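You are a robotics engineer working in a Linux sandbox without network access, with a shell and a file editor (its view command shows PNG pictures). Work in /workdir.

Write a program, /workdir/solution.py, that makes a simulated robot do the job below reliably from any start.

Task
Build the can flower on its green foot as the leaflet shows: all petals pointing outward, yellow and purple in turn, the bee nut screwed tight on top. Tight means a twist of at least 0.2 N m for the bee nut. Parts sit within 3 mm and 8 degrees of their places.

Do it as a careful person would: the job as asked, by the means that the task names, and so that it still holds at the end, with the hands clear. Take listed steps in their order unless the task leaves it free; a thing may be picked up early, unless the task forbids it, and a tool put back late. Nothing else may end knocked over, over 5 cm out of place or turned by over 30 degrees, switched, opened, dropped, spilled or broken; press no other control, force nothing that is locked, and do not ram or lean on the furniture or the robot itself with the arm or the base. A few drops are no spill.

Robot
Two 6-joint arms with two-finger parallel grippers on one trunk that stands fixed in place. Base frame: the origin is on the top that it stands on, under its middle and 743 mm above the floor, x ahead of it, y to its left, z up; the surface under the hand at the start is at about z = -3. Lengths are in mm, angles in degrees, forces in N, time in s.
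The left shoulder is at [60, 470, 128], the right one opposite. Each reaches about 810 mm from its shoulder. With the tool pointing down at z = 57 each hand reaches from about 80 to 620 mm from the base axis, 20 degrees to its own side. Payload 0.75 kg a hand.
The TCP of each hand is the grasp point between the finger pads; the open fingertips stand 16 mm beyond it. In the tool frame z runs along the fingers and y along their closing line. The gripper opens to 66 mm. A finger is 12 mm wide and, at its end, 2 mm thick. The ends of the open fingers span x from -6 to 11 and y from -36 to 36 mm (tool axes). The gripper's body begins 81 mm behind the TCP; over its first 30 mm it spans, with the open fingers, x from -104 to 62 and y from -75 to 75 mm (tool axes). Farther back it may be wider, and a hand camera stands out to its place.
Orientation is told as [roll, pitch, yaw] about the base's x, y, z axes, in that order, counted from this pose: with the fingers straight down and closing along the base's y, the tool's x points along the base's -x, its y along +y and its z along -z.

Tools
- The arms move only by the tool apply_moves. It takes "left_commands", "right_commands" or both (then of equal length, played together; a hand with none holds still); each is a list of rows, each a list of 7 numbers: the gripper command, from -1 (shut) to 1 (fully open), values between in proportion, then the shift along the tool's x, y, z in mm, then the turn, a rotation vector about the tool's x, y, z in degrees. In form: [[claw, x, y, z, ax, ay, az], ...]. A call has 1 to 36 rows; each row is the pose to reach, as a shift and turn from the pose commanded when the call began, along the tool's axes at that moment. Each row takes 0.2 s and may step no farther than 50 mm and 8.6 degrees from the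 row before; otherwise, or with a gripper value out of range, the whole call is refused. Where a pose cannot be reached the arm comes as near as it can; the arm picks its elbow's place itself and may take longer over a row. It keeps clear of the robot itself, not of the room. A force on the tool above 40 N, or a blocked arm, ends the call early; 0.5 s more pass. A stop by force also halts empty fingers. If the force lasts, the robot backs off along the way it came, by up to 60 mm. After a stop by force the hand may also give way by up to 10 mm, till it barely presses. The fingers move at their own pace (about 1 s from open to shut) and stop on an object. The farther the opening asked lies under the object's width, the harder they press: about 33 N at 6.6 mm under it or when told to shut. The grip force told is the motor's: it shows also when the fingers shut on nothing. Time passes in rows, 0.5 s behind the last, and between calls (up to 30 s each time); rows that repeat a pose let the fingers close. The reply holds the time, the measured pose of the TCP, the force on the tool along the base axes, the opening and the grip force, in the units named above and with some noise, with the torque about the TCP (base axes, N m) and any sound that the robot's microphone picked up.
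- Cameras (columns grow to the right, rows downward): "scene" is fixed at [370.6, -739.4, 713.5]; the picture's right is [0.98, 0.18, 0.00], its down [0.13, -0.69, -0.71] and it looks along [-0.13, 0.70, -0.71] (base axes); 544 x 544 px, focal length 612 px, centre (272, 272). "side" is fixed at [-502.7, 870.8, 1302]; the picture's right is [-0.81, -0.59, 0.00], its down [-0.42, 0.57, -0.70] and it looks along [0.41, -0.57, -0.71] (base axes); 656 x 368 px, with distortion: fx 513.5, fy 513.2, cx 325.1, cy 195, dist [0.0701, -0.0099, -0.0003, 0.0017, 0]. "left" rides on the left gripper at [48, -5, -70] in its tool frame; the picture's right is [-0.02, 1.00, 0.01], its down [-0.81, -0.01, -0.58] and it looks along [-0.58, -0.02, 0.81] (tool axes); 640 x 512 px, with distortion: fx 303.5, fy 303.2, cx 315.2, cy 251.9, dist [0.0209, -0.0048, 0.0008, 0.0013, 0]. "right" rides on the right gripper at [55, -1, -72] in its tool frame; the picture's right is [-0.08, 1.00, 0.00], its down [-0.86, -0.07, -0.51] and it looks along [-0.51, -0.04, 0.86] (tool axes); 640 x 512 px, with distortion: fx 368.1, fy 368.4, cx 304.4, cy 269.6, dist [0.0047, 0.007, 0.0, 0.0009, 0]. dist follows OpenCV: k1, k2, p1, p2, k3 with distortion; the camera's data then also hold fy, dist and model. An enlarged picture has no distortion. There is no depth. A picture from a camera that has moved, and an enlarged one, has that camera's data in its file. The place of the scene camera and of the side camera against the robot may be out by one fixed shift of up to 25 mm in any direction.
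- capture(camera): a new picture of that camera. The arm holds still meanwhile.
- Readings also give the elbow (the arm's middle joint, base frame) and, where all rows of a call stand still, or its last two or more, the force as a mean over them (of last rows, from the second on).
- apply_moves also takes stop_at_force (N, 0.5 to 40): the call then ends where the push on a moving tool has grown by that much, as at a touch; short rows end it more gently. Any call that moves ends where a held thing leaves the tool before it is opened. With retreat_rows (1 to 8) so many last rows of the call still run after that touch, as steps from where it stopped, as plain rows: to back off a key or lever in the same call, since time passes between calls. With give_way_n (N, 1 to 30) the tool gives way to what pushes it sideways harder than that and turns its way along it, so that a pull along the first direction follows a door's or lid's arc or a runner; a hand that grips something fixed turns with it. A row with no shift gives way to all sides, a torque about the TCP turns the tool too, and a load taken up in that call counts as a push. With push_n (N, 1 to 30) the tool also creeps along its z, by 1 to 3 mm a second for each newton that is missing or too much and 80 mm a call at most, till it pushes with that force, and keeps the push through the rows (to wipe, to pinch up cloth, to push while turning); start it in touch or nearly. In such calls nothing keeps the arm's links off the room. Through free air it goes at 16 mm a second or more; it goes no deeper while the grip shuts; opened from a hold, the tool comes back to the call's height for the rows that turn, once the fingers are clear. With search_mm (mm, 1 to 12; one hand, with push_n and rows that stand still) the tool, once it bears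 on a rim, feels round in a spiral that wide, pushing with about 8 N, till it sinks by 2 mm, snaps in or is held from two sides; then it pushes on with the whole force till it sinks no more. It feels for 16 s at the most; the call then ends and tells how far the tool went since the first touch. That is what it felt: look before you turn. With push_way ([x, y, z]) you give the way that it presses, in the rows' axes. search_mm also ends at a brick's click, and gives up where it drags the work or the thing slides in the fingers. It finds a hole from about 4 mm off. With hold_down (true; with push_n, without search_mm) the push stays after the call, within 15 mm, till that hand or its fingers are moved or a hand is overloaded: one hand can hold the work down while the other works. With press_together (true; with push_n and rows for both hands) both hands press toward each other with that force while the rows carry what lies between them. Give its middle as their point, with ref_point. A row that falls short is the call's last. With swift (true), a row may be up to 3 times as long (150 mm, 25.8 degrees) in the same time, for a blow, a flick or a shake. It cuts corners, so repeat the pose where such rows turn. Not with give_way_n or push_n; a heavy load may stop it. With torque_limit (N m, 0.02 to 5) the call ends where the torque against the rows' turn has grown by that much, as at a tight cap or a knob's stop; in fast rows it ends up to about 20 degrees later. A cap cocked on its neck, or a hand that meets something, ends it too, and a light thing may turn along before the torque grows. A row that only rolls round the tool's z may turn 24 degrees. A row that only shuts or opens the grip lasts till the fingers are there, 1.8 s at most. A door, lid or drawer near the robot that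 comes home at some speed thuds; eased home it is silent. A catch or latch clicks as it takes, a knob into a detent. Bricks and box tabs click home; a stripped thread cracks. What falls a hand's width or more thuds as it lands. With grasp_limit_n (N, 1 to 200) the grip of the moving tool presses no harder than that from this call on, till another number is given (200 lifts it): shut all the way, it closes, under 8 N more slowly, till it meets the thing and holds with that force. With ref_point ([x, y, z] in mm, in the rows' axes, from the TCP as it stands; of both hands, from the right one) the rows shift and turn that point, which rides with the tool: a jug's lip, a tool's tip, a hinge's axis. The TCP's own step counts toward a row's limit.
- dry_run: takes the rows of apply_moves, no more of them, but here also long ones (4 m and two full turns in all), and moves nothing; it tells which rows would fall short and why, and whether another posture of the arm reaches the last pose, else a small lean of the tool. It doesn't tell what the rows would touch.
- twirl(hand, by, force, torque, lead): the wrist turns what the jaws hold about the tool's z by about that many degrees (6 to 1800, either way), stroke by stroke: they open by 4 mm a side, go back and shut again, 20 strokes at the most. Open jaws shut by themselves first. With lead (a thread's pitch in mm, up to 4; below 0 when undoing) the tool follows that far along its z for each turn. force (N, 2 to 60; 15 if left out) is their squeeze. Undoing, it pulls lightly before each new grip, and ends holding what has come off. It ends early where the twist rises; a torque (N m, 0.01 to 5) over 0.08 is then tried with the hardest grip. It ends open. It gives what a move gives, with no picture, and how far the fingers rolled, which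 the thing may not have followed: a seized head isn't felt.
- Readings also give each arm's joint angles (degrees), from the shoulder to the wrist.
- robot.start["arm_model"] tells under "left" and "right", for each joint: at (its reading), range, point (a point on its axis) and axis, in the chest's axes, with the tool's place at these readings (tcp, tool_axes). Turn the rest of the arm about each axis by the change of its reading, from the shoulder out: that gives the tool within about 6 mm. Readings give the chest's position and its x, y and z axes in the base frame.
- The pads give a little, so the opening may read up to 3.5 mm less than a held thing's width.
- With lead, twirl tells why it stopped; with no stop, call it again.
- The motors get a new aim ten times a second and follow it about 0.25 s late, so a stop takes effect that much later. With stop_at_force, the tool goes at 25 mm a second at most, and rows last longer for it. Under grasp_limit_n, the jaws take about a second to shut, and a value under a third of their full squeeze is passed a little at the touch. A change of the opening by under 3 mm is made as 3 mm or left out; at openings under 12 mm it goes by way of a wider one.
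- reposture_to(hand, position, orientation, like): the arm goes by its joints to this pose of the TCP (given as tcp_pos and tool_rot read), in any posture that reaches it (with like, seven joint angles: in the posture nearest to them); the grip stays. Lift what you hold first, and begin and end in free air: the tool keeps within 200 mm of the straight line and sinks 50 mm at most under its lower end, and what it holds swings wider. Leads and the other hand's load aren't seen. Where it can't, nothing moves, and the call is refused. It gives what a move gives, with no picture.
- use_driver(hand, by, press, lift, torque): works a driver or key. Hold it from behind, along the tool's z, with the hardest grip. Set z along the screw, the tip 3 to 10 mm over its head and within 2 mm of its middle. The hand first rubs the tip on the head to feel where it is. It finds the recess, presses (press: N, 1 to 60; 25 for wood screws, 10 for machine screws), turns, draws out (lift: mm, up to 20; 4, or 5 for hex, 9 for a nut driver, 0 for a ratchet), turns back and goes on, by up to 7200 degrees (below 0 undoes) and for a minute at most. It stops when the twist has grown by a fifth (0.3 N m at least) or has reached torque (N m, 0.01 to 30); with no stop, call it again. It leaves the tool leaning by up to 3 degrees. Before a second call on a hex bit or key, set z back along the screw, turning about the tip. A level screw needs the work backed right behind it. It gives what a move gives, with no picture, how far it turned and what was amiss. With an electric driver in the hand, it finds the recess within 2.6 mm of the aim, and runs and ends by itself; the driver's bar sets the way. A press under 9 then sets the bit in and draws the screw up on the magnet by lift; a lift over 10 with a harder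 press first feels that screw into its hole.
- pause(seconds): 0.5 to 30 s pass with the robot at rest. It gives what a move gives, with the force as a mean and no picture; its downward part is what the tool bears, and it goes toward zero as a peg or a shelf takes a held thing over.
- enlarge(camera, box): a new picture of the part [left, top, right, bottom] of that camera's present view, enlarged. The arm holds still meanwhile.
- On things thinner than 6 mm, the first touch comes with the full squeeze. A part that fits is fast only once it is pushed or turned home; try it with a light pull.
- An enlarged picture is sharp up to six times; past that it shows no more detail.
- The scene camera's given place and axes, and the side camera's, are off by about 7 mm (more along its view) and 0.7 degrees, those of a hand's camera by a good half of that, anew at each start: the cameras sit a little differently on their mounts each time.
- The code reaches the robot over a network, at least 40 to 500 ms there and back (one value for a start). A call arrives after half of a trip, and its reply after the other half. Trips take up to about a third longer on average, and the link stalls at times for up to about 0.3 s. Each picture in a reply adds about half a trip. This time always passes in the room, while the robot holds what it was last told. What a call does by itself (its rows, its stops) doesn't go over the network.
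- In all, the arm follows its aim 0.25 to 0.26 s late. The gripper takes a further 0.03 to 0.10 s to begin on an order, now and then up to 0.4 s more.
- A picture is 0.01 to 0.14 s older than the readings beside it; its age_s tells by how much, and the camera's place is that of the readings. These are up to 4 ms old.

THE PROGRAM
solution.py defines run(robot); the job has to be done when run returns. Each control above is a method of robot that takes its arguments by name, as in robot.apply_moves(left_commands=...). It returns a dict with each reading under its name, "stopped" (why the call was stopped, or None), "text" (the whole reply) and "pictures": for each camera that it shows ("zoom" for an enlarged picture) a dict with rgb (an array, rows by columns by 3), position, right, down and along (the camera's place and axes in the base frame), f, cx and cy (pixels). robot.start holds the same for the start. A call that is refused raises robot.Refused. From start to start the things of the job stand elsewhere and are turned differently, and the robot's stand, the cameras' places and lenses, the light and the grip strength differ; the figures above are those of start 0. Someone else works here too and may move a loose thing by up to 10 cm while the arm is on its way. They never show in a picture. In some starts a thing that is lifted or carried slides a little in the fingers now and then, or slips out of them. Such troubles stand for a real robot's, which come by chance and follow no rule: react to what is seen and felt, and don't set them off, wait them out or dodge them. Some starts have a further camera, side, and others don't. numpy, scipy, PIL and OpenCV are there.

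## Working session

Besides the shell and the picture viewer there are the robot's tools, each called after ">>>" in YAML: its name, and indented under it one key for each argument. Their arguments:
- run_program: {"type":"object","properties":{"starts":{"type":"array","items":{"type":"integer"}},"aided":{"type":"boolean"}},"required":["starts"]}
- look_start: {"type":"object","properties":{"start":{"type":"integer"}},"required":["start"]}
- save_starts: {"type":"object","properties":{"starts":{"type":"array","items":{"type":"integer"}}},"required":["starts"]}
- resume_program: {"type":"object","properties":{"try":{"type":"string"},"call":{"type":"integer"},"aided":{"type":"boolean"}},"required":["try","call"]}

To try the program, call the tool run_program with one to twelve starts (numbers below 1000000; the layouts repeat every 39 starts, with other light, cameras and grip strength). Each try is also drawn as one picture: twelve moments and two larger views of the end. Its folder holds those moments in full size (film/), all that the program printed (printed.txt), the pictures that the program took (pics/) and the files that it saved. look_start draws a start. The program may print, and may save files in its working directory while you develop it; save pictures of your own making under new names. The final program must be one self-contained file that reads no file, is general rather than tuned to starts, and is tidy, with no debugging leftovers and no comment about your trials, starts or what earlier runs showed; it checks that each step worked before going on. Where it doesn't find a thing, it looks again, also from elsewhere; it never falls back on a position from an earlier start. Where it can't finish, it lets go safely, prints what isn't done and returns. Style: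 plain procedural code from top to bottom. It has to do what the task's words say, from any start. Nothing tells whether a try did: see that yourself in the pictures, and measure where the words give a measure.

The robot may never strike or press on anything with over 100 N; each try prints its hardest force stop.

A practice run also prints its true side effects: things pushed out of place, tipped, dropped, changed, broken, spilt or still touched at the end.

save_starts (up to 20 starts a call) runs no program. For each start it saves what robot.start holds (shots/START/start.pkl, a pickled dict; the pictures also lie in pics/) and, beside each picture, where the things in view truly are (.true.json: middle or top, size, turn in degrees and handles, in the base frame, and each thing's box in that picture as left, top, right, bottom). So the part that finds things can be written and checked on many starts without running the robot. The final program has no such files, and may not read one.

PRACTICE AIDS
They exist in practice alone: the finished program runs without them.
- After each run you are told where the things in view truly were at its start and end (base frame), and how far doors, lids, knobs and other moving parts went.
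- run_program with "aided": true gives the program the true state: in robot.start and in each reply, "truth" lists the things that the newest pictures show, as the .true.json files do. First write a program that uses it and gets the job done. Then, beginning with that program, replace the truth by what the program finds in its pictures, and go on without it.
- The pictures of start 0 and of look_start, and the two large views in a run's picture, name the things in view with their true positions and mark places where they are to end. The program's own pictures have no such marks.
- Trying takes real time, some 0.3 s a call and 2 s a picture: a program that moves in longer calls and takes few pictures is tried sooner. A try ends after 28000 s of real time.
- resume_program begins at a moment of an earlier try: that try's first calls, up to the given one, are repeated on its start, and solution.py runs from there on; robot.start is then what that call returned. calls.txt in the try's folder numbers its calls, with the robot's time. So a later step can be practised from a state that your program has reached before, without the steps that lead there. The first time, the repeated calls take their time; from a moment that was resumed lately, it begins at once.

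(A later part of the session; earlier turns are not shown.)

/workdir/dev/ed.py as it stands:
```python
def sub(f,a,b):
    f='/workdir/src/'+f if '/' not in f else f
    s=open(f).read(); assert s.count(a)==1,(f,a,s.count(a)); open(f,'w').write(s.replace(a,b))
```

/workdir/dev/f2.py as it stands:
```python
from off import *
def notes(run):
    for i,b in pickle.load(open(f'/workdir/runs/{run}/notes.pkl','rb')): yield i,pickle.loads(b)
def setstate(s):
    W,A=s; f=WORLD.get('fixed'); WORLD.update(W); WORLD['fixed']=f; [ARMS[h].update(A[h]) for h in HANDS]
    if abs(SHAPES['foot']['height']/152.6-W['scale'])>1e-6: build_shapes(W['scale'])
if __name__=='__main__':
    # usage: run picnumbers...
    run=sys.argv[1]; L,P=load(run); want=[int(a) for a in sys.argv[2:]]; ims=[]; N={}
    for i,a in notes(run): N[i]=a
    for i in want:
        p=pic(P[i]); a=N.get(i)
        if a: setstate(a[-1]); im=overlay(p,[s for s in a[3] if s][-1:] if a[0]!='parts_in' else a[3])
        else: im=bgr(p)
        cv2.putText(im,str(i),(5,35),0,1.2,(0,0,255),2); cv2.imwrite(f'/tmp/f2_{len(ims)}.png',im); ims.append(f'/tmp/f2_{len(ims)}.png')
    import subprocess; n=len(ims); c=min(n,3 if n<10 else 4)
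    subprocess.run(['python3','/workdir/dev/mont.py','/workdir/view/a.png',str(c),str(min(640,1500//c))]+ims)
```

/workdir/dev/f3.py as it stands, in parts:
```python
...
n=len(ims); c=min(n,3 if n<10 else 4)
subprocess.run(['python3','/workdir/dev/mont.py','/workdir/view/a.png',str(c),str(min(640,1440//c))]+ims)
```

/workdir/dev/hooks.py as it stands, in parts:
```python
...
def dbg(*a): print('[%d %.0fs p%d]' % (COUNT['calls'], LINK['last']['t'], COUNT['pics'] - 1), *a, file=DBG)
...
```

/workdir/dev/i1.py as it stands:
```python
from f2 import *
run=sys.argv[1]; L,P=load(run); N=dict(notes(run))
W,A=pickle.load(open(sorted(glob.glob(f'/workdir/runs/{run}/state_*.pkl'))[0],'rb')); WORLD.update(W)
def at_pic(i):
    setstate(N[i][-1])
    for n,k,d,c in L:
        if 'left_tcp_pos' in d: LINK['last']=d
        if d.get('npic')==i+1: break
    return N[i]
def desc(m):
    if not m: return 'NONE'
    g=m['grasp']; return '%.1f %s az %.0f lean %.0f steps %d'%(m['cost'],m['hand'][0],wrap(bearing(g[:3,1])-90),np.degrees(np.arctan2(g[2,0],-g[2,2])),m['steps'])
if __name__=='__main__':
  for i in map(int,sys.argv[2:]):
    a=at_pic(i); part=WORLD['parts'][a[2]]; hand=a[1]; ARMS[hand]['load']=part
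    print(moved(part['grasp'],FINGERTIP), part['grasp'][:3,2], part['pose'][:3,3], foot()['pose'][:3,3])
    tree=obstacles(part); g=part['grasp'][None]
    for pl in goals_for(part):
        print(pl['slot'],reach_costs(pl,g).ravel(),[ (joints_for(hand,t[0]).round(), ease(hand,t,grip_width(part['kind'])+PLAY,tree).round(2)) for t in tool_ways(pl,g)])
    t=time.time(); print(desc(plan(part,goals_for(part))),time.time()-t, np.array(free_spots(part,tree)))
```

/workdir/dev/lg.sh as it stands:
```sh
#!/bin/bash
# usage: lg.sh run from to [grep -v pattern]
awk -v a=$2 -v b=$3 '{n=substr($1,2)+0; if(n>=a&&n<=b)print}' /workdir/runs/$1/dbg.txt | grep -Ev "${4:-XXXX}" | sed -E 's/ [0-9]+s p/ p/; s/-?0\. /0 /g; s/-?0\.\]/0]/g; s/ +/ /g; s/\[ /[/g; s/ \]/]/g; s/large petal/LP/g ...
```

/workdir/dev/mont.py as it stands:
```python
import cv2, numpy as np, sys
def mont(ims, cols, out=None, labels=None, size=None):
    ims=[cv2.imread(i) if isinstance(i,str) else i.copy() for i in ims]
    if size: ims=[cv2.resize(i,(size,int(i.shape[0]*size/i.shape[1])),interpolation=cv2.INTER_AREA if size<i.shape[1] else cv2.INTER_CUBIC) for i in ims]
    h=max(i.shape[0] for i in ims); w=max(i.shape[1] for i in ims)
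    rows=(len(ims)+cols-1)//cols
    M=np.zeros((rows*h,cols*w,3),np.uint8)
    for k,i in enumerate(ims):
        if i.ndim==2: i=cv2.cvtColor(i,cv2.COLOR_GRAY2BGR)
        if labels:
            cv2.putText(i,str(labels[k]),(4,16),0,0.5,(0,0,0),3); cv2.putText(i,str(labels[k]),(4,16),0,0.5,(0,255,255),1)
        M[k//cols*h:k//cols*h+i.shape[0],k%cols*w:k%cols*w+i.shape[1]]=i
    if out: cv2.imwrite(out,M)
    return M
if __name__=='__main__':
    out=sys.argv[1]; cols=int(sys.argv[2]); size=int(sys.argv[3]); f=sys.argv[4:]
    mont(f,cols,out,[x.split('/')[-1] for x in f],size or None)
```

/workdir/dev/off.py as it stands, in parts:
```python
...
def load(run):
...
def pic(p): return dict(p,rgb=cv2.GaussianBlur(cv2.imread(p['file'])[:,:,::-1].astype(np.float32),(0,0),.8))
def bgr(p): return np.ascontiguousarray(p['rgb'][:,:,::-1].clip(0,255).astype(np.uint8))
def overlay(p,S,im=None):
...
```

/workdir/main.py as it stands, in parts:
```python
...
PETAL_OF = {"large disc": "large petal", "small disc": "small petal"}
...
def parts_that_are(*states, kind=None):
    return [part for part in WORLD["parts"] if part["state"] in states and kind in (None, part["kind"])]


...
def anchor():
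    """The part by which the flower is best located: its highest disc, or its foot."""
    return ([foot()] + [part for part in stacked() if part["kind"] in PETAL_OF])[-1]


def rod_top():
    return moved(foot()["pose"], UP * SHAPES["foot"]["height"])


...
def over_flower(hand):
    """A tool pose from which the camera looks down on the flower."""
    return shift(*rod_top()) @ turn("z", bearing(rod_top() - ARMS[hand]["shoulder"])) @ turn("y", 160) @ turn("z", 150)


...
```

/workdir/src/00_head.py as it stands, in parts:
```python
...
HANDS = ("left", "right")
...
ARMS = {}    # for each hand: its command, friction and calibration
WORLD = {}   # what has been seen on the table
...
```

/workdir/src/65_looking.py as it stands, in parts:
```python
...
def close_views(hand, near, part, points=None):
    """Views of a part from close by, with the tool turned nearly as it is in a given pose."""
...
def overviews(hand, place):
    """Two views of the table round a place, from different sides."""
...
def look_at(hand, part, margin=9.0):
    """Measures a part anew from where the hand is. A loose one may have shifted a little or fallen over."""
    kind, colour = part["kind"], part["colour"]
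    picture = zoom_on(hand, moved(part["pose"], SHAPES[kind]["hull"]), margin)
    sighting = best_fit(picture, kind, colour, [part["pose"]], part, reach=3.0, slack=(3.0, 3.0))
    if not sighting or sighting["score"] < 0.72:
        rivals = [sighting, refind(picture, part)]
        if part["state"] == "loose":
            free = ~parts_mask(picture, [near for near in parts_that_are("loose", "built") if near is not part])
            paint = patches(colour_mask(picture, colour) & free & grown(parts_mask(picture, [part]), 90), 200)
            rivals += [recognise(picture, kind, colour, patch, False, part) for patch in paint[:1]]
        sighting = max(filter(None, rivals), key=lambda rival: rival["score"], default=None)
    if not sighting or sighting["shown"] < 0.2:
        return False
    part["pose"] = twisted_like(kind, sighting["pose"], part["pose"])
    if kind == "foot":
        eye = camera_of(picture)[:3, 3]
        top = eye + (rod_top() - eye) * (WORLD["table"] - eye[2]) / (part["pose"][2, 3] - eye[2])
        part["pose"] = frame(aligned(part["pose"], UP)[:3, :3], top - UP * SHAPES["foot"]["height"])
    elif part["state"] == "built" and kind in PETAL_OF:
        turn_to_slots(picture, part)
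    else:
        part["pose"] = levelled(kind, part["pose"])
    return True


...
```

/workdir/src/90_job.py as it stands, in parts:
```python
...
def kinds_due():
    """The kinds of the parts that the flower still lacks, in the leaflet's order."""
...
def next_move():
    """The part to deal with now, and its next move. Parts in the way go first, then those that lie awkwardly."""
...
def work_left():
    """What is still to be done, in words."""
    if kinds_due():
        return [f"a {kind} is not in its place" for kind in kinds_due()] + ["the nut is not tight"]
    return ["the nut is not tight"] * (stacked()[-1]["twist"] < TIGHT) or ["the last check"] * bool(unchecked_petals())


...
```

```bash
cd /workdir && export OMP_NUM_THREADS=1 && dev/lg.sh 036_start22 780 935 'settle|dip|screw|bee T' | cut -c1-120; python3 dev/f2.py 036_start22 296 301 310 311 312 315
```

```text
[783 p286] look_at SP T [0.87/1.00] [0.3 -0.2 0.7] [-0.7 -0.4 0.2]
[783 p286] INSPECT
[785 p287] look_at small disc T [0.89/0.55] [1.3 -0.4 0.6] [0.2 0.1 0.6]
[788 p289] look_at SP T [0.80/1.00] [-0.1 0.8 1.2] [1.2 1.1 0.5]
[790 p290] look_at SP T [0.85/1.00] [-0.2 0 0.3] [0 -0.3 3.5]
[792 p291] look_at SP T [0.86/0.94] [0.5 -0.3 0.4] [0.4 -0.2 0.5]
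[794 p292] look_at SP T [0.81/1.00] [0.6 0.5 0.5] [0 0.2 1.4]
[796 p293] look_at SP T [0.89/0.94] [0 -0.4 0] [0.1 -0.3 -0.6]
[796 p293] MOVE dome orange loose [454. -86. 1.] tilt 0 0.6 r az 0 lean -25 steps 1 
[799 p294] look_at dome T [0.83/1.00] [0.5 -0.4 -0.7] [0.1 0.1 0]
[809 p295] in_hand T [0.86/0.85] gap 25.8 [0 -0.1 -0.3] [-0.2 -0.4 0.1]
[809 p295] MOVE dome orange held [454. -87. 0] tilt 0 0.0 r az -0 lean -24 steps 1 
[811 p296] look_at small disc T [0.81/0.56] [1.3 -0.8 -0.8] [0.2 0 -4.2]
[813 p297] in_hand T [0.86/0.84] gap 25.8 [0 0 0] [0.1 -0.1 -0.1]
[820 p297] push [0.1 0.4 -0.3] [10.7, 20.9, 2.6]
[824 p298] look_at dome T [0.83/0.83] [0.3 0 -0.2] [0 0 0]
[824 p298] MOVE bee brass loose [171. 121. 0] tilt 0 0.0 l az 30 lean -0 steps 1 
[837 p300] in_hand T [0.82/0.57] gap 23.8 [-0.8 -0.3 0.3] [0.2 -1.6 0]
[837 p300] MOVE bee brass held [170 121. 0] tilt 0 0.0 l az 30 lean 2 steps 1 
[839 p301] look_at small disc T [0.88/0.21] [-1.5 0.5 0.6] [-0.1 0 -0.5]
[841 p302] in_hand T [0.82/0.57] gap 23.8 [0.1 0 -0.3] [-0.1 0.2 0]
[848 p302] SCREW_NUT
[912 p309] INSPECT
[914 p310] look_at small disc False [0.67/0.20, 0.72/0.19] [0 0 0] [0 0 0]
[916 p311] look_at small disc False [0.79/0.14] [0 0 0] [0 0 0]
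[918 p312] look_at small disc T [0.64/0.20, 0.68/0.20] [0.3 0.4 0.7] [-0.3 -0.6 4.8]
[921 p314] look_at SP T [0.77/1.00] [0.4 0.7 0.2] [-0.4 0.9 0.8]
[923 p315] look_at SP T [0.74/0.96] [-0.1 0.4 -0.3] [-0.2 -0.2 1.3]
[925 p316] look_at SP T [0.86/1.00] [0.5 -0.6 0.7] [0.5 -0.5 1.8]
[927 p317] look_at SP T [0.81/0.93] [-0.2 -0.5 1.8] [2.2 2.8 1.]
[929 p318] look_at SP T [0.83/0.97] [0.6 0.1 0.6] [-0.4 -0.5 1.5]
[931 p319] look_at SP T [0.86/0.99] [0.3 -0.4 0.5] [0.3 -0.4 1.2]
[933 p319] END [] 0 [0.53]
```

View /workdir/view/a.png

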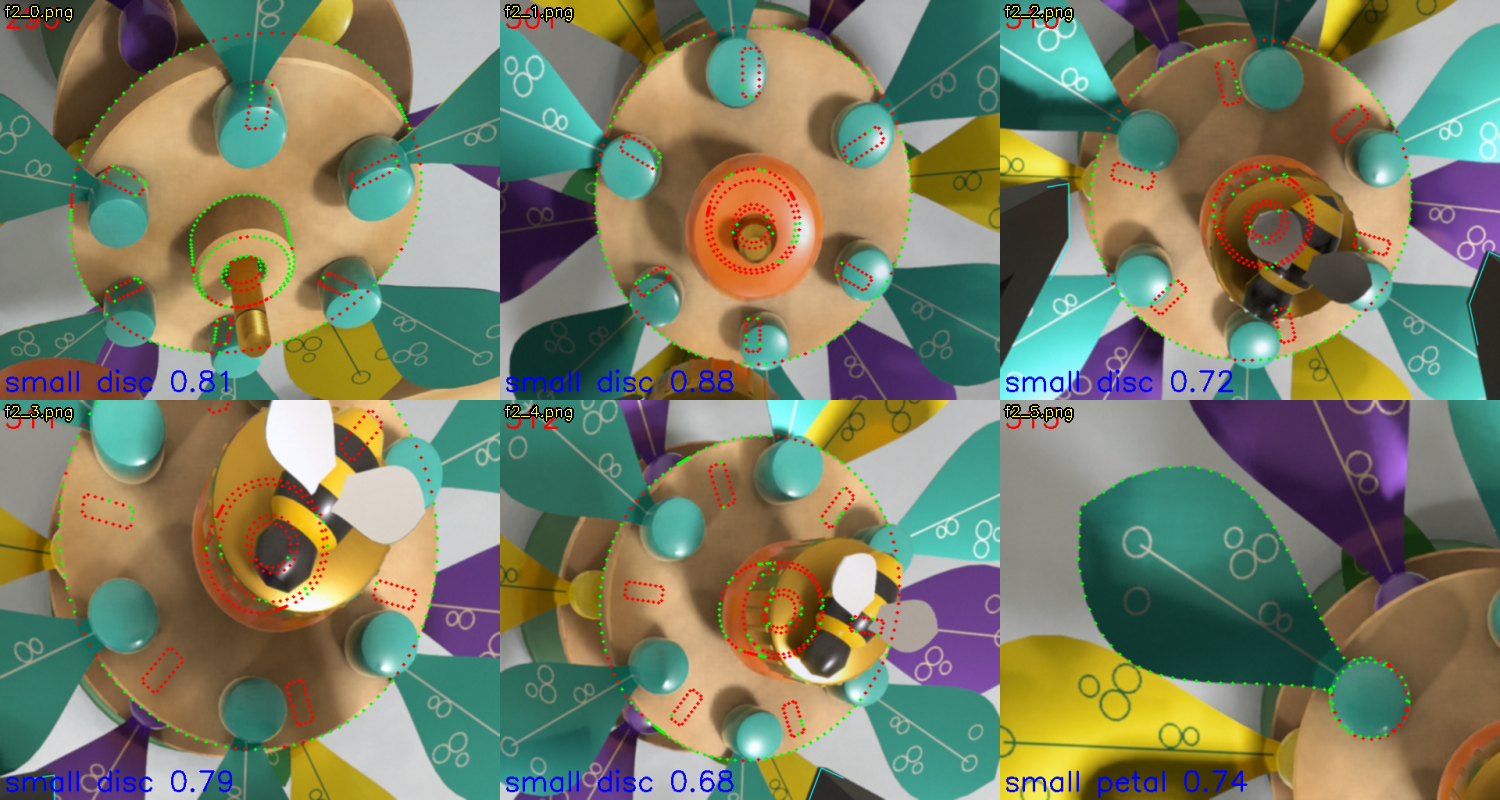

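```bash
cd /workdir && python3 - <<'E'
import sys; sys.path.insert(0,'/workdir/dev')
from ed import sub
sub('65_looking.py','sighting["shown"] < 0.2:','sighting["shown"] < (0.12 if kind in PETAL_OF else 0.2):')
sub('90_job.py','''        return [f"a {kind} is not in its place" for kind in kinds_due()] + ["the nut is not tight"]
    return ["the nut is not tight"] *''','''        return kinds_due() + ["tightening the nut"]
    return ["tightening the nut"] *''')
E
cat > dev/sb.sh <<'E'
#!/bin/bash
# setbacks of a run
for d in /workdir/runs/$1_start*; do echo "== ${d##*start}: $(grep -E "SETBACK|ERROR|Error|SOUND|SEARCH|SET_ASIDE|FIND_FL|END|GIVE" $d/dbg.txt | sed -E 's/ [0-9]+s p/p/; s/STEP-SETBACK //; s/the //g; s/large petal/LP/g; s/small petal/SP/g; s/ None calls [0-9]+//; s/ out of fingers//; s/ to its place//; s/there is //' | cut -c1-70 | head -${2:-26} | tr '\n' ' ')"; done
E
chmod +x dev/sb.sh; dev/use.sh full; export OMP_NUM_THREADS=1; cat > /tmp/t.py <<'E'
import sys; sys.path.insert(0,'/workdir/dev')
from i1 import *
for i in (206,264):
    at_pic(i)
    for p in WORLD['parts']: p.setdefault('slot',None); p.setdefault('effort',0.)
    if parts_that_are('held'): parts_that_are('held')[0]['state']='loose'
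    for h in HANDS: ARMS[h]['load']=None
    t=time.time(); part,m=next_move(); print(part['kind'],desc(m),m['place'].get('slot'),[(p['slot'],round(p['effort'],1)) for p in parts_that_are('loose',kind=part['kind'])],time.time()-t)
    t=time.time(); close_views('left',over_flower('left'),anchor()); overviews('left',rod_top()); print(time.time()-t)
E
python3 /tmp/t.py 036_start29
```

```text
large petal 0.2 r az 0 lean -8 steps 1 0 [(np.int64(1), np.float64(0.0)), (np.int64(2), np.float64(0.0)), (np.int64(3), np.float64(0.0)), (np.int64(0), np.float64(0.2)), (np.int64(4), np.float64(0.0)), (np.int64(5), np.float64(0.1))] 1.1381638050079346
0.17698287963867188
small disc 0.0 r az 45 lean -0 steps 1 None [(None, 0.0)] 0.21313190460205078
0.3791046142578125
```

>>> run_program:
  starts: [0,29,2,3,4,5,6,7]

```text
start 0: the program ran to its end; ended at 1233 s after 1008 calls; force stops 0; side effects: none; picture: runs/037_start0/film.png
truly, at the start (base frame, mm): flower foot middle [148.0, 49.0, 71.0], turned 98.0 degrees; long stem bead middle [232.0, 20.0, 8.0], turned -172.0 degrees; pair of leaves middle [407.0, -26.0, 3.0], turned 6.0 degrees; long stem bead middle [178.0, 148.0, 8.0], turned 109.0 degrees; large slotted disc middle [338.0, -226.0, 8.0], turned -75.0 degrees; spacer bead middle [240.0, -131.0, 4.0], turned -59.0 degrees; small slotted disc middle [414.0, 65.0, 8.0], turned -76.0 degrees; domed bead middle [465.0, -366.0, 3.0], turned 26.0 degrees; large petal middle [342.0, -102.0, -1.0], turned -27.0 degrees; large petal middle [289.0, -3.0, -1.0], turned -7.0 degrees; large petal middle [198.0, -361.0, 7.0], turned 141.0 degrees; large petal middle [138.0, -101.0, -1.0], turned 26.0 degrees; large petal middle [109.0, -231.0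, -1.0], turned 157.0 degrees; large petal middle [422.0, -216.0, -1.0], turned -163.0 degrees; small petal middle [417.0, 208.0, 7.0], turned -133.0 degrees; small petal middle [417.0, -122.0, 7.0], turned -94.0 degrees
truly, at the end (base frame, mm): flower foot middle [146.0, 50.0, 71.0], turned 91.0 degrees; long stem bead middle [146.0, 49.0, 25.0], turned 161.0 degrees; pair of leaves middle [146.0, 50.0, 42.0], turned 82.0 degrees; long stem bead middle [146.0, 50.0, 58.0], turned 116.0 degrees; large slotted disc middle [146.0, 50.0, 80.0], turned 83.0 degrees; spacer bead middle [146.0, 50.0, 97.0], turned -62.0 degrees; small slotted disc middle [146.0, 50.0, 114.0], turned 121.0 degrees; domed bead middle [146.0, 50.0, 131.0], turned 23.0 degrees; large petal middle [202.0, 72.0, 82.0], turned 21.0 degrees; large petal middle [153.0, 109.0, 82.0], turned 83.0 degrees; large petal middle [139.0, -10.0, 82.0], turned -96.0 degrees; large petal middle [90.0, 26.0, 82.0], turned -157.0 degrees; large petal middle [97.0, 86.0, 82.0], turned 144.0 degrees; large petal middle [193.0, 12.0, 82.0], turned -40.0 degrees; small petal middle [123.0, 9.0, 115.0], turned -120.0 degrees; small petal middle [169.0, 10.0, 115.0], turned -60.0 degrees
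The flower is built; the wrist read 0.5 N m at the nut.
{'calls': 1008, 'pics': 364} 1884 104

start 29: the program ran to its end; ended at 1071 s after 882 calls; force stops 0; side effects: none; picture: runs/037_start29/film.png
truly, at the start (base frame, mm): flower foot middle [378.0, 0.0, 68.0], turned 170.0 degrees; long stem bead middle [422.0, 68.0, 7.0], turned 114.0 degrees; pair of leaves middle [477.0, -63.0, 2.0], turned -93.0 degrees; long stem bead middle [265.0, 21.0, 7.0], turned -67.0 degrees; large slotted disc middle [341.0, 101.0, 7.0], turned -3.0 degrees; spacer bead middle [246.0, -14.0, 3.0], turned 162.0 degrees; small slotted disc middle [277.0, -154.0, 7.0], turned -157.0 degrees; domed bead middle [519.0, -314.0, 2.0], turned 78.0 degrees; large petal middle [159.0, -139.0, -1.0], turned -92.0 degrees; large petal middle [377.0, -321.0, 15.0], turned -95.0 degrees; large petal middle [199.0, -398.0, -1.0], turned -121.0 degrees; large petal middle [109.0, -255.0, -1.0], turned 140.0 degrees; large petal middle [358.0, -123.0, -1.0], turned -161.0 degrees; large petal middle [451.0, -199.0, -1.0], turned 95.0 degrees; small petal middle [149.0, -36.0, 7.0], turned 64.0 degrees; small petal middle [188.0, 241.0, 7.0], turned -7.0 degrees
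truly, at the end (base frame, mm): flower foot middle [357.0, -41.0, 68.0], turned 153.0 degrees; long stem bead middle [357.0, -41.0, 55.0], turned 78.0 degrees; pair of leaves middle [357.0, -41.0, 40.0], turned 160.0 degrees; long stem bead middle [357.0, -41.0, 24.0], turned -65.0 degrees; large slotted disc middle [357.0, -41.0, 76.0], turned -140.0 degrees; spacer bead middle [357.0, -41.0, 93.0], turned 136.0 degrees; small slotted disc middle [357.0, -41.0, 109.0], turned 128.0 degrees; domed bead middle [357.0, -41.0, 125.0], turned 67.0 degrees; large petal middle [302.0, -21.0, 79.0], turned 160.0 degrees; large petal middle [411.0, -60.0, 79.0], turned -20.0 degrees; large petal middle [367.0, -98.0, 79.0], turned -80.0 degrees; large petal middle [346.0, 16.0, 79.0], turned 101.0 degrees; large petal middle [401.0, -3.0, 79.0], turned 41.0 degrees; large petal middle [313.0, -78.0, 79.0], turned -140.0 degrees; small petal middle [313.0, -47.0, 110.0], turned -173.0 degrees; small petal middle [384.0, -76.0, 110.0], turned -52.0 degrees
The flower is built; the wrist read 0.48 N m at the nut.
{'calls': 882, 'pics': 314} 1720 81

start 2: the program ran to its end; ended at 756 s after 554 calls; force stops 0; side effects: none; picture: runs/037_start2/film.png
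truly, at the start (base frame, mm): flower foot middle [290.0, 106.0, 71.0], turned -97.0 degrees; long stem bead middle [244.0, 237.0, 9.0], turned 161.0 degrees; pair of leaves middle [148.0, 63.0, 4.0], turned 73.0 degrees; long stem bead middle [95.0, -81.0, 9.0], turned 13.0 degrees; large slotted disc middle [448.0, 211.0, 9.0], turned 76.0 degrees; spacer bead middle [70.0, 59.0, 5.0], turned 8.0 degrees; small slotted disc middle [332.0, -87.0, 9.0], turned -86.0 degrees; domed bead middle [366.0, -7.0, 4.0], turned 169.0 degrees; large petal middle [398.0, 122.0, 0.0], turned -79.0 degrees; large petal middle [499.0, -232.0, 0.0], turned -90.0 degrees; large petal middle [206.0, -176.0, 0.0], turned 156.0 degrees; large petal middle [162.0, -281.0, 0.0], turned -128.0 degrees; large petal middle [328.0, -245.0, 0.0], turned -102.0 degrees; large petal middle [401.0, -76.0, 12.0], turned 103.0 degrees; small petal middle [397.0, 436.0, 9.0], turned 78.0 degrees; small petal middle [196.0, 253.0, 9.0], turned 113.0 degrees
truly, at the end (base frame, mm): flower foot middle [291.0, 106.0, 71.0], turned -97.0 degrees; long stem bead middle [291.0, 106.0, 26.0], turned -168.0 degrees; pair of leaves middle [291.0, 106.0, 42.0], turned 32.0 degrees; long stem bead middle [291.0, 106.0, 58.0], turned 29.0 degrees; large slotted disc middle [291.0, 106.0, 79.0], turned 97.0 degrees; spacer bead middle [70.0, 59.0, 5.0], turned 8.0 degrees; small slotted disc middle [332.0, -87.0, 9.0], turned -86.0 degrees; domed bead middle [366.0, -7.0, 4.0], turned 169.0 degrees; large petal middle [237.0, 130.0, 82.0], turned 157.0 degrees; large petal middle [244.0, 71.0, 81.0], turned -143.0 degrees; large petal middle [299.0, 48.0, 81.0], turned -81.0 degrees; large petal middle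 [284.0, 165.0, 82.0], turned 97.0 degrees; large petal middle [338.0, 142.0, 82.0], turned 37.0 degrees; large petal middle [401.0, -76.0, 12.0], turned 103.0 degrees; small petal middle [397.0, 436.0, 9.0], turned 78.0 degrees; small petal middle [196.0, 253.0, 9.0], turned 113.0 degrees
Not done: large petal, spacer, small disc, small petal, small petal, small petal, small petal, small petal, small petal, dome, bee, tightening the nut.
{'calls': 554, 'pics': 249} 924 84

start 3: the program ran to its end; ended at 1207 s after 970 calls; force stops 1, the hardest at 40 N; side effects: none; picture: runs/037_start3/film.png
truly, at the start (base frame, mm): flower foot middle [234.0, 51.0, 75.0], turned 79.0 degrees; long stem bead middle [95.0, 46.0, 10.0], turned -20.0 degrees; pair of leaves middle [417.0, 98.0, 5.0], turned 161.0 degrees; long stem bead middle [221.0, 231.0, 10.0], turned 6.0 degrees; large slotted disc middle [373.0, -65.0, 10.0], turned -117.0 degrees; spacer bead middle [255.0, 161.0, 6.0], turned -97.0 degrees; small slotted disc middle [398.0, 224.0, 10.0], turned -86.0 degrees; domed bead middle [449.0, -75.0, 5.0], turned 110.0 degrees; large petal middle [246.0, -68.0, 1.0], turned 34.0 degrees; large petal middle [471.0, -303.0, 1.0], turned -65.0 degrees; large petal middle [318.0, 113.0, 1.0], turned -93.0 degrees; large petal middle [382.0, -213.0, 19.0], turned -97.0 degrees; large petal middle [309.0, -292.0, 1.0], turned -67.0 degrees; large petal middle [149.0, -269.0, 1.0], turned -119.0 degrees; small petal middle [183.0, 306.0, 10.0], turned 176.0 degrees; small petal middle [671.0, 304.0, 10.0], turned 19.0 degrees
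truly, at the end (base frame, mm): flower foot middle [237.0, 50.0, 75.0], turned 34.0 degrees; long stem bead middle [236.0, 50.0, 28.0], turned 71.0 degrees; pair of leaves middle [236.0, 50.0, 45.0], turned -47.0 degrees; long stem bead middle [236.0, 50.0, 62.0], turned -42.0 degrees; large slotted disc middle [237.0, 50.0, 84.0], turned -109.0 degrees; spacer bead middle [237.0, 50.0, 102.0], turned -158.0 degrees; small slotted disc middle [237.0, 50.0, 120.0], turned -21.0 degrees; domed bead middle [237.0, 50.0, 137.0], turned 96.0 degrees; large petal middle [217.0, -9.0, 87.0], turned -107.0 degrees; large petal middle [257.0, 109.0, 87.0], turned 72.0 degrees; large petal middle [298.0, 62.0, 87.0], turned 11.0 degrees; large petal middle [176.0, 38.0, 87.0], turned -169.0 degrees; large petal middle [196.0, 97.0, 87.0], turned 131.0 degrees; large petal middle [277.0, 3.0, 87.0], turned -49.0 degrees; small petal middle [200.0, 20.0, 121.0], turned -141.0 degrees; small petal middle [273.0, 79.0, 121.0], turned 39.0 degrees
The flower is built; the wrist read 0.51 N m at the nut.
{'calls': 970, 'pics': 389} 1879 100

start 4: the program ran to its end; ended at 1189 s after 1001 calls; force stops 1, the hardest at 40 N; side effects: none; picture: runs/037_start4/film.png
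truly, at the start (base frame, mm): flower foot middle [298.0, 56.0, 66.0], turned -12.0 degrees; long stem bead middle [92.0, 205.0, 2.0], turned 80.0 degrees; pair of leaves middle [285.0, 401.0, -3.0], turned -170.0 degrees; long stem bead middle [464.0, 40.0, 2.0], turned -17.0 degrees; large slotted disc middle [336.0, -73.0, 2.0], turned -89.0 degrees; spacer bead middle [204.0, -250.0, -2.0], turned 158.0 degrees; small slotted disc middle [363.0, 195.0, 2.0], turned -118.0 degrees; domed bead middle [407.0, 18.0, -3.0], turned -109.0 degrees; large petal middle [221.0, -316.0, -7.0], turned -124.0 degrees; large petal middle [385.0, -209.0, 11.0], turned -85.0 degrees; large petal middle [197.0, -53.0, -7.0], turned -167.0 degrees; large petal middle [460.0, -46.0, -7.0], turned -176.0 degrees; large petal middle [170.0, 106.0, -7.0], turned -42.0 degrees; large petal middle [501.0, -222.0, -7.0], turned -172.0 degrees; small petal middle [119.0, 304.0, 2.0], turned -130.0 degrees; small petal middle [377.0, 125.0, 2.0], turned -11.0 degrees
truly, at the end (base frame, mm): flower foot middle [299.0, 57.0, 66.0], turned -18.0 degrees; long stem bead middle [299.0, 56.0, 53.0], turned 74.0 degrees; pair of leaves middle [299.0, 56.0, 36.0], turned 174.0 degrees; long stem bead middle [299.0, 57.0, 20.0], turned -72.0 degrees; large slotted disc middle [299.0, 57.0, 74.0], turned -9.0 degrees; spacer bead middle [299.0, 56.0, 92.0], turned -6.0 degrees; small slotted disc middle [299.0, 56.0, 109.0], turned -46.0 degrees; domed bead middle [299.0, 57.0, 126.0], turned -95.0 degrees; large petal middle [321.0, 0.0, 77.0], turned -68.0 degrees; large petal middle [359.0, 47.0, 77.0], turned -9.0 degrees; large petal middle [336.0, 104.0, 77.0], turned 52.0 degrees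; large petal middle [261.0, 9.0, 77.0], turned -129.0 degrees; large petal middle [239.0, 66.0, 77.0], turned 171.0 degrees; large petal middle [276.0, 113.0, 77.0], turned 113.0 degrees; small petal middle [332.0, 24.0, 110.0], turned -45.0 degrees; small petal middle [255.0, 45.0, 110.0], turned -166.0 degrees
The flower is built; the wrist read 0.45 N m at the nut.
{'calls': 1001, 'pics': 341} 1751 109

start 5: the program ran to its end; ended at 1230 s after 936 calls; force stops 0; side effects: none; picture: runs/037_start5/film.png
truly, at the start (base frame, mm): flower foot middle [301.0, -7.0, 74.0], turned -75.0 degrees; long stem bead middle [288.0, 350.0, 10.0], turned 104.0 degrees; pair of leaves middle [439.0, -53.0, 5.0], turned -103.0 degrees; long stem bead middle [450.0, -130.0, 10.0], turned 11.0 degrees; large slotted disc middle [336.0, -149.0, 10.0], turned 157.0 degrees; spacer bead middle [325.0, 105.0, 6.0], turned 56.0 degrees; small slotted disc middle [403.0, 145.0, 10.0], turned -103.0 degrees; domed bead middle [171.0, -72.0, 5.0], turned -165.0 degrees; large petal middle [79.0, -81.0, 2.0], turned 74.0 degrees; large petal middle [326.0, -350.0, 2.0], turned -71.0 degrees; large petal middle [566.0, -329.0, 2.0], turned -73.0 degrees; large petal middle [453.0, -264.0, 19.0], turned -91.0 degrees; large petal middle [411.0, -264.0, 19.0], turned -91.0 degrees; large petal middle [327.0, -262.0, 19.0], turned -91.0 degrees; small petal middle [109.0, 46.0, 10.0], turned 131.0 degrees; small petal middle [73.0, 183.0, 10.0], turned -6.0 degrees
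truly, at the end (base frame, mm): flower foot middle [302.0, -7.0, 74.0], turned -81.0 degrees; long stem bead middle [302.0, -6.0, 61.0], turned -178.0 degrees; pair of leaves middle [302.0, -6.0, 44.0], turned 174.0 degrees; long stem bead middle [301.0, -7.0, 28.0], turned 48.0 degrees; large slotted disc middle [302.0, -6.0, 82.0], turned -63.0 degrees; spacer bead middle [302.0, -7.0, 100.0], turned 27.0 degrees; small slotted disc middle [301.0, -7.0, 117.0], turned 150.0 degrees; domed bead middle [302.0, -7.0, 134.0], turned 160.0 degrees; large petal middle [335.0, 44.0, 85.0], turned 57.0 degrees; large petal middle [362.0, -10.0, 85.0], turned -3.0 degrees; large petal middle [329.0, -61.0, 85.0], turned -64.0 degrees; large petal middle [268.0, -57.0, 85.0], turned -124.0 degrees; large petal middle [241.0, -3.0, 85.0], turned 177.0 degrees; large petal middle [275.0, 48.0, 85.0], turned 116.0 degrees; small petal middle [341.0, -30.0, 118.0], turned -31.0 degrees; small petal middle [261.0, 16.0, 118.0], turned 150.0 degrees
The flower is built; the wrist read 0.43 N m at the nut.
{'calls': 936, 'pics': 359} 1810 83

start 6: the program ran to its end; ended at 1362 s after 1083 calls; force stops 0; side effects: none; picture: runs/037_start6/film.png
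truly, at the start (base frame, mm): flower foot middle [304.0, 9.0, 74.0], turned -112.0 degrees; long stem bead middle [109.0, -17.0, 9.0], turned 39.0 degrees; pair of leaves middle [456.0, 68.0, 4.0], turned -97.0 degrees; long stem bead middle [214.0, -305.0, 9.0], turned 5.0 degrees; large slotted disc middle [312.0, 326.0, 9.0], turned -101.0 degrees; spacer bead middle [247.0, 78.0, 5.0], turned -174.0 degrees; small slotted disc middle [376.0, -158.0, 9.0], turned 142.0 degrees; domed bead middle [450.0, 169.0, 4.0], turned 156.0 degrees; large petal middle [134.0, -230.0, 0.0], turned 61.0 degrees; large petal middle [161.0, 72.0, 0.0], turned 121.0 degrees; large petal middle [249.0, -315.0, 8.0], turned -68.0 degrees; large petal middle [225.0, -88.0, 0.0], turned 85.0 degrees; large petal middle [300.0, -258.0, 18.0], turned -93.0 degrees; large petal middle [402.0, -308.0, 0.0], turned -14.0 degrees; small petal middle [605.0, 214.0, 9.0], turned 44.0 degrees; small petal middle [385.0, 20.0, 9.0], turned 75.0 degrees
truly, at the end (base frame, mm): flower foot middle [307.0, 9.0, 74.0], turned -117.0 degrees; pair of leaves middle [307.0, 9.0, 44.0], turned 171.0 degrees; long stem bead middle [307.0, 9.0, 61.0], turned -177.0 degrees; large slotted disc middle [307.0, 9.0, 83.0], turned -126.0 degrees; spacer bead middle [307.0, 9.0, 101.0], turned 178.0 degrees; small slotted disc middle [307.0, 9.0, 119.0], turned 140.0 degrees; domed bead middle [307.0, 8.0, 136.0], turned 140.0 degrees; large petal middle [369.0, 1.0, 86.0], turned -8.0 degrees; large petal middle [246.0, 17.0, 86.0], turned 171.0 degrees; large petal middle [282.0, 65.0, 86.0], turned 115.0 degrees; large petal middle [344.0, 58.0, 86.0], turned 53.0 degrees; large petal middle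 [270.0, -41.0, 86.0], turned -126.0 degrees; large petal middle [331.0, -48.0, 86.0], turned -66.0 degrees; small petal middle [271.0, 40.0, 119.0], turned 139.0 degrees; small petal middle [299.0, -38.0, 119.0], turned -99.0 degrees; small petal middle [343.0, -21.0, 119.0], turned -40.0 degrees
The flower is built; the wrist read 0.42 N m at the nut.
{'calls': 1083, 'pics': 379} 1946 107

start 7: the program ran to its end; ended at 848 s after 716 calls; force stops 0; side effects: none; picture: runs/037_start7/film.png
truly, at the start (base frame, mm): flower foot middle [319.0, -37.0, 73.0], turned -111.0 degrees; long stem bead middle [227.0, -4.0, 9.0], turned -7.0 degrees; pair of leaves middle [435.0, -184.0, 4.0], turned 43.0 degrees; long stem bead middle [371.0, -285.0, 9.0], turned 18.0 degrees; large slotted disc middle [310.0, -150.0, 9.0], turned 118.0 degrees; spacer bead middle [449.0, 17.0, 5.0], turned 179.0 degrees; small slotted disc middle [172.0, 167.0, 9.0], turned -87.0 degrees; domed bead middle [407.0, 9.0, 4.0], turned 3.0 degrees; large petal middle [528.0, -302.0, 0.0], turned -58.0 degrees; large petal middle [126.0, -185.0, 0.0], turned -16.0 degrees; large petal middle [167.0, -270.0, 0.0], turned -156.0 degrees; large petal middle [395.0, -290.0, 17.0], turned -101.0 degrees; large petal middle [328.0, -374.0, 0.0], turned -69.0 degrees; large petal middle [436.0, 87.0, 0.0], turned 155.0 degrees; small petal middle [209.0, -72.0, 8.0], turned 132.0 degrees; small petal middle [334.0, 80.0, 8.0], turned -112.0 degrees
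truly, at the end (base frame, mm): flower foot middle [319.0, -38.0, 73.0], turned -111.0 degrees; long stem bead middle [319.0, -38.0, 26.0], turned -79.0 degrees; pair of leaves middle [319.0, -38.0, 43.0], turned 1.0 degrees; long stem bead middle [319.0, -38.0, 60.0], turned 13.0 degrees; large slotted disc middle [319.0, -38.0, 81.0], turned 117.0 degrees; spacer bead middle [319.0, -38.0, 99.0], turned -167.0 degrees; small slotted disc middle [319.0, -38.0, 116.0], turned -38.0 degrees; domed bead middle [190.0, 57.0, 4.0], turned -2.0 degrees; large petal middle [353.0, 13.0, 84.0], turned 56.0 degrees; large petal middle [380.0, -41.0, 84.0], turned -3.0 degrees; large petal middle [258.0, -35.0, 84.0], turned 178.0 degrees; large petal middle [292.0, 17.0, 84.0], turned 117.0 degrees; small petal middle [313.0, -84.0, 117.0], turned -97.0 degrees; small petal middle [362.0, -20.0, 117.0], turned 23.0 degrees; small petal middle [356.0, -66.0, 117.0], turned -38.0 degrees; small petal middle [461.0, -39.0, 9.0], turned 130.0 degrees
Not done: small petal, small petal, dome, bee, tightening the nut.
{'calls': 716, 'pics': 289} 1081 83
```

```bash
cd /workdir; dev/sb.sh 037 22
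```

```text
== 0: [227p169] leaves did not go in [237p171] leaves did not go in [245p173] leaves did not go in [324p189] LP is not held well [344p191] LP is not held well [346p191] LP has slipped [353p196] SEARCH LP True calls 7 [411p212] no free way [411p212] no free way [475p228] LP has slid in fingers [704p289] SP did not go in [763p307] SP is not seen in hand [771p311] SP is not seen in hand [779p315] SP is not seen in hand [787p319] SP is not seen in hand [794p320] SET_ASIDE left [796p321] SP has shifted [1008p363] END [] 0 [0.5] 
== 2: [208p155] SET_ASIDE left [225p158] SET_ASIDE left [244p162] leaves did not go in [450p214] LP is not seen in its place [460p222] SEARCH LP True calls 10 [471p223] LP is not held well [473p223] LP has slipped [479p227] SEARCH LP True calls 6 [494p232] LP has slid in fingers [524p239] LP did not go in [536p243] LP did not go in [552p248] no way to get a LP [552p248] no way to get a LP [552p248] no way to get a LP [552p248] no way to get a LP [552p248] no way to get a LP [552p248] no way to get a LP [552p248] no way to get a LP [552p248] no way to get a LP [552p248] no way to get a LP [552p248] no way to get a LP [552p248] no way to get a LP 
== 29: [219p158] SET_ASIDE right [866p306] flower has been moved [882p313] END [] 0 [0.48] 
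== 3: [250p197] SET_ASIDE left [265p200] SET_ASIDE left [280p203] SET_ASIDE left [657p300] SP is not held well [659p300] SP has slipped [685p323] SEARCH SP True calls 26 [739p335] arm does not settle [837p364] dome did not go in [928p378] stopped in row 2 (left hand): force on tool passed its limit [954p381] flower has been moved [970p388] END [] 0 [0.51] 
== 4: [232p171] SET_ASIDE left [248p174] SET_ASIDE left [266p177] SET_ASIDE left [350p191] arm does not settle [466p220] arm does not settle [855p318] stopped in row 5 (left hand): force on tool passed its limit [855p318] no way to get a bee [861p319] SET_ASIDE left [878p321] no free way [878p321] no free way [1001p340] END [] 0 [0.45] 
== 5: [618p288] SP did not go in [628p291] SP did not go in [936p358] END [] 0 [0.43] 
== 6: [237p182] SET_ASIDE left [256p185] SET_ASIDE left [271p188] SET_ASIDE left [290p191] SET_ASIDE left [365p204] SET_ASIDE left [574p245] arm does not settle [855p316] SP is not held well [857p316] SP has slipped [886p341] SEARCH SP True calls 29 [888p342] SP has shifted [1083p378] END [] 0 [0.42] 
== 7: [191p146] SP is not where it was [206p147] SP is not held well [208p147] SP has slipped [228p150] SET_ASIDE left [499p217] spacer did not go in [572p242] SEARCH SP True calls 12 [637p260] SP has slid in fingers [669p269] SP has slid in fingers [696p275] SP is not held well [698p275] SP has slipped [714p288] SEARCH SP True calls 16 [714p288] no way to get a SP [714p288] no way to get a SP [714p288] no way to get a SP [714p288] no way to get a SP [714p288] no way to get a SP [714p288] no way to get a SP [714p288] no way to get a SP [714p288] no way to get a SP [714p288] no way to get a SP [714p288] no way to get a SP [714p288] no way to get a SP 
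```

```bash
cd /workdir && export OMP_NUM_THREADS=1 && dev/lg.sh 037_start2 425 500 'settle' | cut -c1-110; echo; dev/lg.sh 037_start7 180 210 'settle' | cut -c1-110; echo; dev/lg.sh 037_start7 620 714 'settle|dip|no way' | cut -c1-110
```

```text
[426 p207] look_at large disc T [0.88/0.67] [0.1 0.7 -0.3] [1.8 -0.4 -1.2]
[428 p208] in_hand T [0.80/0.44] gap 10.1 [-0.2 0 0.1] [-0.2 -0.2 0]
[429 p209] past [0.8 1.9 3.9]
[437 p209] dip push 11.5 [-0.3 0.5 -0.1]
[438 p209] push [0.5 0.6 4.8] [10.5, 19.1, 3.7]
[439 p210] in_hand T [0.84/0.44] gap 10.1 [0.1 0 -0.2] [0 0 0]
[440 p210] dip push 5.9 [0.5 0.8 5.7]
[444 p211] look_at LP False [None, None] [0 0 0] [0 0 0]
[446 p212] look_at LP False [None, None] [0 0 0] [0 0 0]
[448 p213] look_at LP False [None, None] [0 0 0] [0 0 0]
[450 p214] look_at large disc T [0.90/0.66] [-1. -1.1 -3.7] [0.5 0.3 2.9]
[450 p214] CONFIRM the LP is not seen in its place
[450 p214] STEP-SETBACK the LP is not seen in its place
[457 p219] parts_in [241. -71. 7.] 12 [(LP, yellow, 0.67)] 0.2
[460 p222] SEARCH LP T calls 10
[460 p222] MOVE LP yellow loose [238. -69. 11.] tilt 90 6.3 r az -60 lean 45 steps 1 4
[462 p223] look_at LP T [None, 0.91/1.00, 0.91/1.00] [1.9 -3.5 -7.4] [-0.3 0.3 -1.]
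[466 p223] dip 4.0 [1.9 1.5 3.]
[467 p223] dip 3.0 [2.1 1.6 3.]
[468 p223] dip 3.0 [2.4 1.5 3.1]
[469 p223] dip 3.1 [2.4 1.5 2.9]
[471 p223] STEP-SETBACK the LP is not held well
[473 p223] NOTE_SLIP right the LP has slipped out of the fingers calls 2
[473 p223] STEP-SETBACK the LP has slipped out of the fingers
[477 p225] parts_in [238. -92. 7.] 36 [(LP, yellow, 0.78)] 0.2
[479 p227] SEARCH LP T calls 6
[479 p227] MOVE LP yellow loose [238. -67. 4.] tilt 91 46.4 r az 105 lean -65 steps 3 
[481 p228] look_at LP T [0.62/1.00, 0.62/1.00, 0.62/1.00] [-0.3 -0.3 1.4] [0.9 0 -0.5]
[485 p228] dip 4.2 [0.4 0 -0.5]
[488 p229] in_hand T [0.70/0.83, 0.75/0.83] gap 9.9 [0.2 0 0.8] [-0.3 -2.8 -1.6]
[488 p229] MOVE LP yellow held [238. -67. 5.] tilt 90 5.0 r az 104 lean -62 steps 1 4
[490 p230] look_at large disc T [0.86/0.63] [-0.3 -0.2 -0.2] [0 -0.2 0.5]
[492 p231] in_hand False [None, None] gap 9.9 [0 0 0] [0 0 0]
[494 p232] in_hand T [None, 0.58/0.67] gap 9.9 [-0.8 -0.1 2.2] [11.2 5.2 4.6]
[494 p232] STEP-SETBACK the LP has slid in the fingers
[494 p232] MOVE LP yellow held [238. -67. 5.] tilt 90 27.3 r az 116 lean -68 steps 2 
[496 p233] in_hand T [0.58/0.72, 0.81/0.83] gap 9.9 [0.7 0.1 -1.6] [-10.2 -3.6 -4.1]
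[498 p233] dip push 6.2 [0 -0.1 0.2]
[500 p233] MOVE LP yellow loose [270 -5. 4.] tilt 90 47.7 r az 105 lean -65 steps 3 

[180 p142] push [-1.9 0.4 -1.3] [1.8, 4.9, 4.2]
[184 p143] look_at bead T [0.96/0.80] [-2. 1.4 0.8] [0 0 0]
[184 p143] MOVE SP teal loose [343. 96. 6.] tilt 1 4.0 l az -180 lean -0 steps 1 
[187 p144] look_at SP False [None, None] [0 0 0] [0 0 0]
[189 p145] look_at SP False [None, None] [0 0 0] [0 0 0]
[191 p146] look_at SP False [None, None] [0 0 0] [0 0 0]
[191 p146] STEP-SETBACK the SP is not where it was
[191 p146] MOVE SP teal loose [488. -48. 6.] tilt 0 5.3 r az 30 lean 8 steps 1 
[194 p147] look_at SP T [0.68/0.88, 0.68/0.88, 0.68/0.88] [-0.1 1.1 -1.2] [0.5 -0.2 0.3]
[201 p147] dip 6.0 [-0.8 -1.6 -2.4]
[202 p147] dip -2.4 [-0.1 -1.1 1.]
[203 p147] dip 1.0 [-0.2 -0.9 1.2]
[204 p147] dip 1.2 [-1.3 -2.1 -2.3]
[206 p147] STEP-SETBACK the SP is not held well
[208 p147] NOTE_SLIP right the SP has slipped out of the fingers calls 2
[208 p147] STEP-SETBACK the SP has slipped out of the fingers
[208 p147] MOVE dome orange loose [408. 7. -4.] tilt 0 0.1 l az 75 lean 8 steps 1 

[623 p256] look_at SP T [0.92/0.91] [-0.5 0 0.6] [-0.8 0 0]
[623 p256] MOVE SP teal loose [261. 286. 6.] tilt 0 0.7 l az -180 lean 16 steps 1 4
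[626 p257] look_at SP T [0.87/1.00] [-1.4 0.8 0.1] [-0.2 -0.1 0.4]
[633 p258] in_hand T [0.87/0.74] gap 10.4 [-0.1 -0.2 -0.2] [0.1 0 0]
[633 p258] MOVE SP teal held [259. 286. 6.] tilt 0 0.0 l az 180 lean 16 steps 1 4
[635 p259] look_at small disc T [0.88/0.78] [-1.2 -0.2 -0.9] [-1. -0.2 -1.3]
[637 p260] in_hand T [None, 0.91/0.72] gap 10.4 [0 0 0.2] [-4.6 0 15.7]
[637 p260] STEP-SETBACK the SP has slid in the fingers
[637 p260] MOVE SP teal held [259. 286. 6.] tilt 0 3.6 l az -164 lean 16 steps 1 4
[639 p261] look_at small disc T [0.94/0.80] [0 0.1 0] [0 0 -0.1]
[641 p262] in_hand T [0.89/0.72] gap 10.4 [0 0 0] [-0.1 0 0]
[642 p263] past [0.1 0.3 1.1]
[649 p263] push [0.2 0 -0.4] [1.5, -2.5, 5.0]
[650 p264] in_hand T [0.98/0.69] gap 10.4 [0 0 -0.1] [-0.1 -0.2 -0.1]
[654 p265] look_at SP T [0.75/0.95] [0.3 0 -1.2] [0.3 -0.3 0]
[654 p265] MOVE SP teal loose [306. 321. 6.] tilt 0 0.2 l az 0 lean 8 steps 1 0
[656 p266] look_at SP T [0.84/1.00] [-1.3 0.1 0.2] [0 0.1 0.2]
[665 p267] in_hand T [0.88/0.46] gap 10.4 [-0.4 -0.1 0] [-1.4 -0.5 -0.5]
[665 p267] MOVE SP teal held [305. 321. 6.] tilt 0 0.0 l az -0 lean 8 steps 1 0
[667 p268] look_at small disc T [0.96/0.73] [-0.2 -0.5 -1.7] [0 -0.1 -0.2]
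[669 p269] in_hand T [0.56/0.45, 0.74/0.47] gap 10.4 [-1.2 -0.1 1.7] [-1.2 -1. 12.2]
[669 p269] STEP-SETBACK the SP has slid in the fingers
[669 p269] MOVE SP teal held [305. 321. 6.] tilt 0 2.5 l az 12 lean 9 steps 1 1
[671 p270] look_at small disc T [0.94/0.73] [0.1 0.4 0.1] [0.1 0 -0.1]
[673 p271] in_hand T [0.85/0.48] gap 10.4 [1.2 0 -1.6] [0 1.3 0.1]
[674 p272] past [0.1 0.1 0.1]
[682 p272] push [0.1 1.5 0.8] [-2.5, 6.0, 3.0]
[683 p273] in_hand T [0.86/0.43] gap 10.4 [0 0 0.1] [0.2 0.2 0.2]
[687 p274] look_at SP T [0.87/0.98] [0.4 1.3 0.6] [-0.6 0.2 -0.1]
[687 p274] MOVE SP teal loose [526. 284. 7.] tilt 0 0.5 l az 150 lean -8 steps 1 0
[689 p275] look_at SP T [0.84/1.00] [-0.5 0.5 -1.4] [0.4 0.2 0.1]
[696 p275] STEP-SETBACK the SP is not held well
[698 p275] NOTE_SLIP left the SP has slipped out of the fingers calls 2
[698 p275] STEP-SETBACK the SP has slipped out of the fingers
[711 p285] parts_in [523. 266. 4.] 7 [(SP, teal, 0.69)] 0.2
[714 p288] SEARCH SP T calls 16
```

```bash
cd /workdir && export OMP_NUM_THREADS=1 && cat > dev/v.py <<'E'
from f2 import *
import subprocess
ims=[]
for arg in sys.argv[1:]:
    if 'start' in arg:
        run=arg; L,P=load(run); N=dict(notes(run)); continue
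    i=int(arg); p=pic(P[i]); a=N.get(i)
    if a: setstate(a[-1]); im=overlay(p,sorted([s for s in a[3] if s],key=lambda s:s['score'])[-1:] if a[0]!='parts_in' else a[3])
    else: im=bgr(p)
    f=f'/tmp/{run.split("start")[1]}_{i}.png'; cv2.imwrite(f,im); ims.append(f)
n=len(ims); c=min(n,3 if n<7 else 4)
subprocess.run(['python3','/workdir/dev/mont.py','/workdir/view/a.png',str(c),str(min(640,1400//c))]+ims)
E
python3 dev/v.py 037_start2 207 209 210 211 223 231 232 037_start7 144 147 275 269 285; dev/lg.sh 037_start7 689 696; grep -h past runs/037*/dbg.txt | sed 's/.*past//' | tr -d '[]' | awk '{z=$3<0?-$3:$3; h[int(z*2)]++} END{for(k in h) printf "%s:%s ", k/2, h[k]}'
```

```text
[689 p275] look_at SP T [0.84/1.00] [-0.5 0.5 -1.4] [0.4 0.2 0.1]
[691 p275] settle 1.5 0 [0.2 -0.3 0.3] 
[692 p275] settle 0.8 0 [-0.3 -0.6 -0.6] 
[693 p275] dip 3.4 [-1.3 -0.3 -2.4]
[694 p275] dip -2.4 [-0.2 0.2 0.5]
[696 p275] STEP-SETBACK the SP is not held well
0:84 0.5:9 1:1 1.5:1 3.5:1 
```

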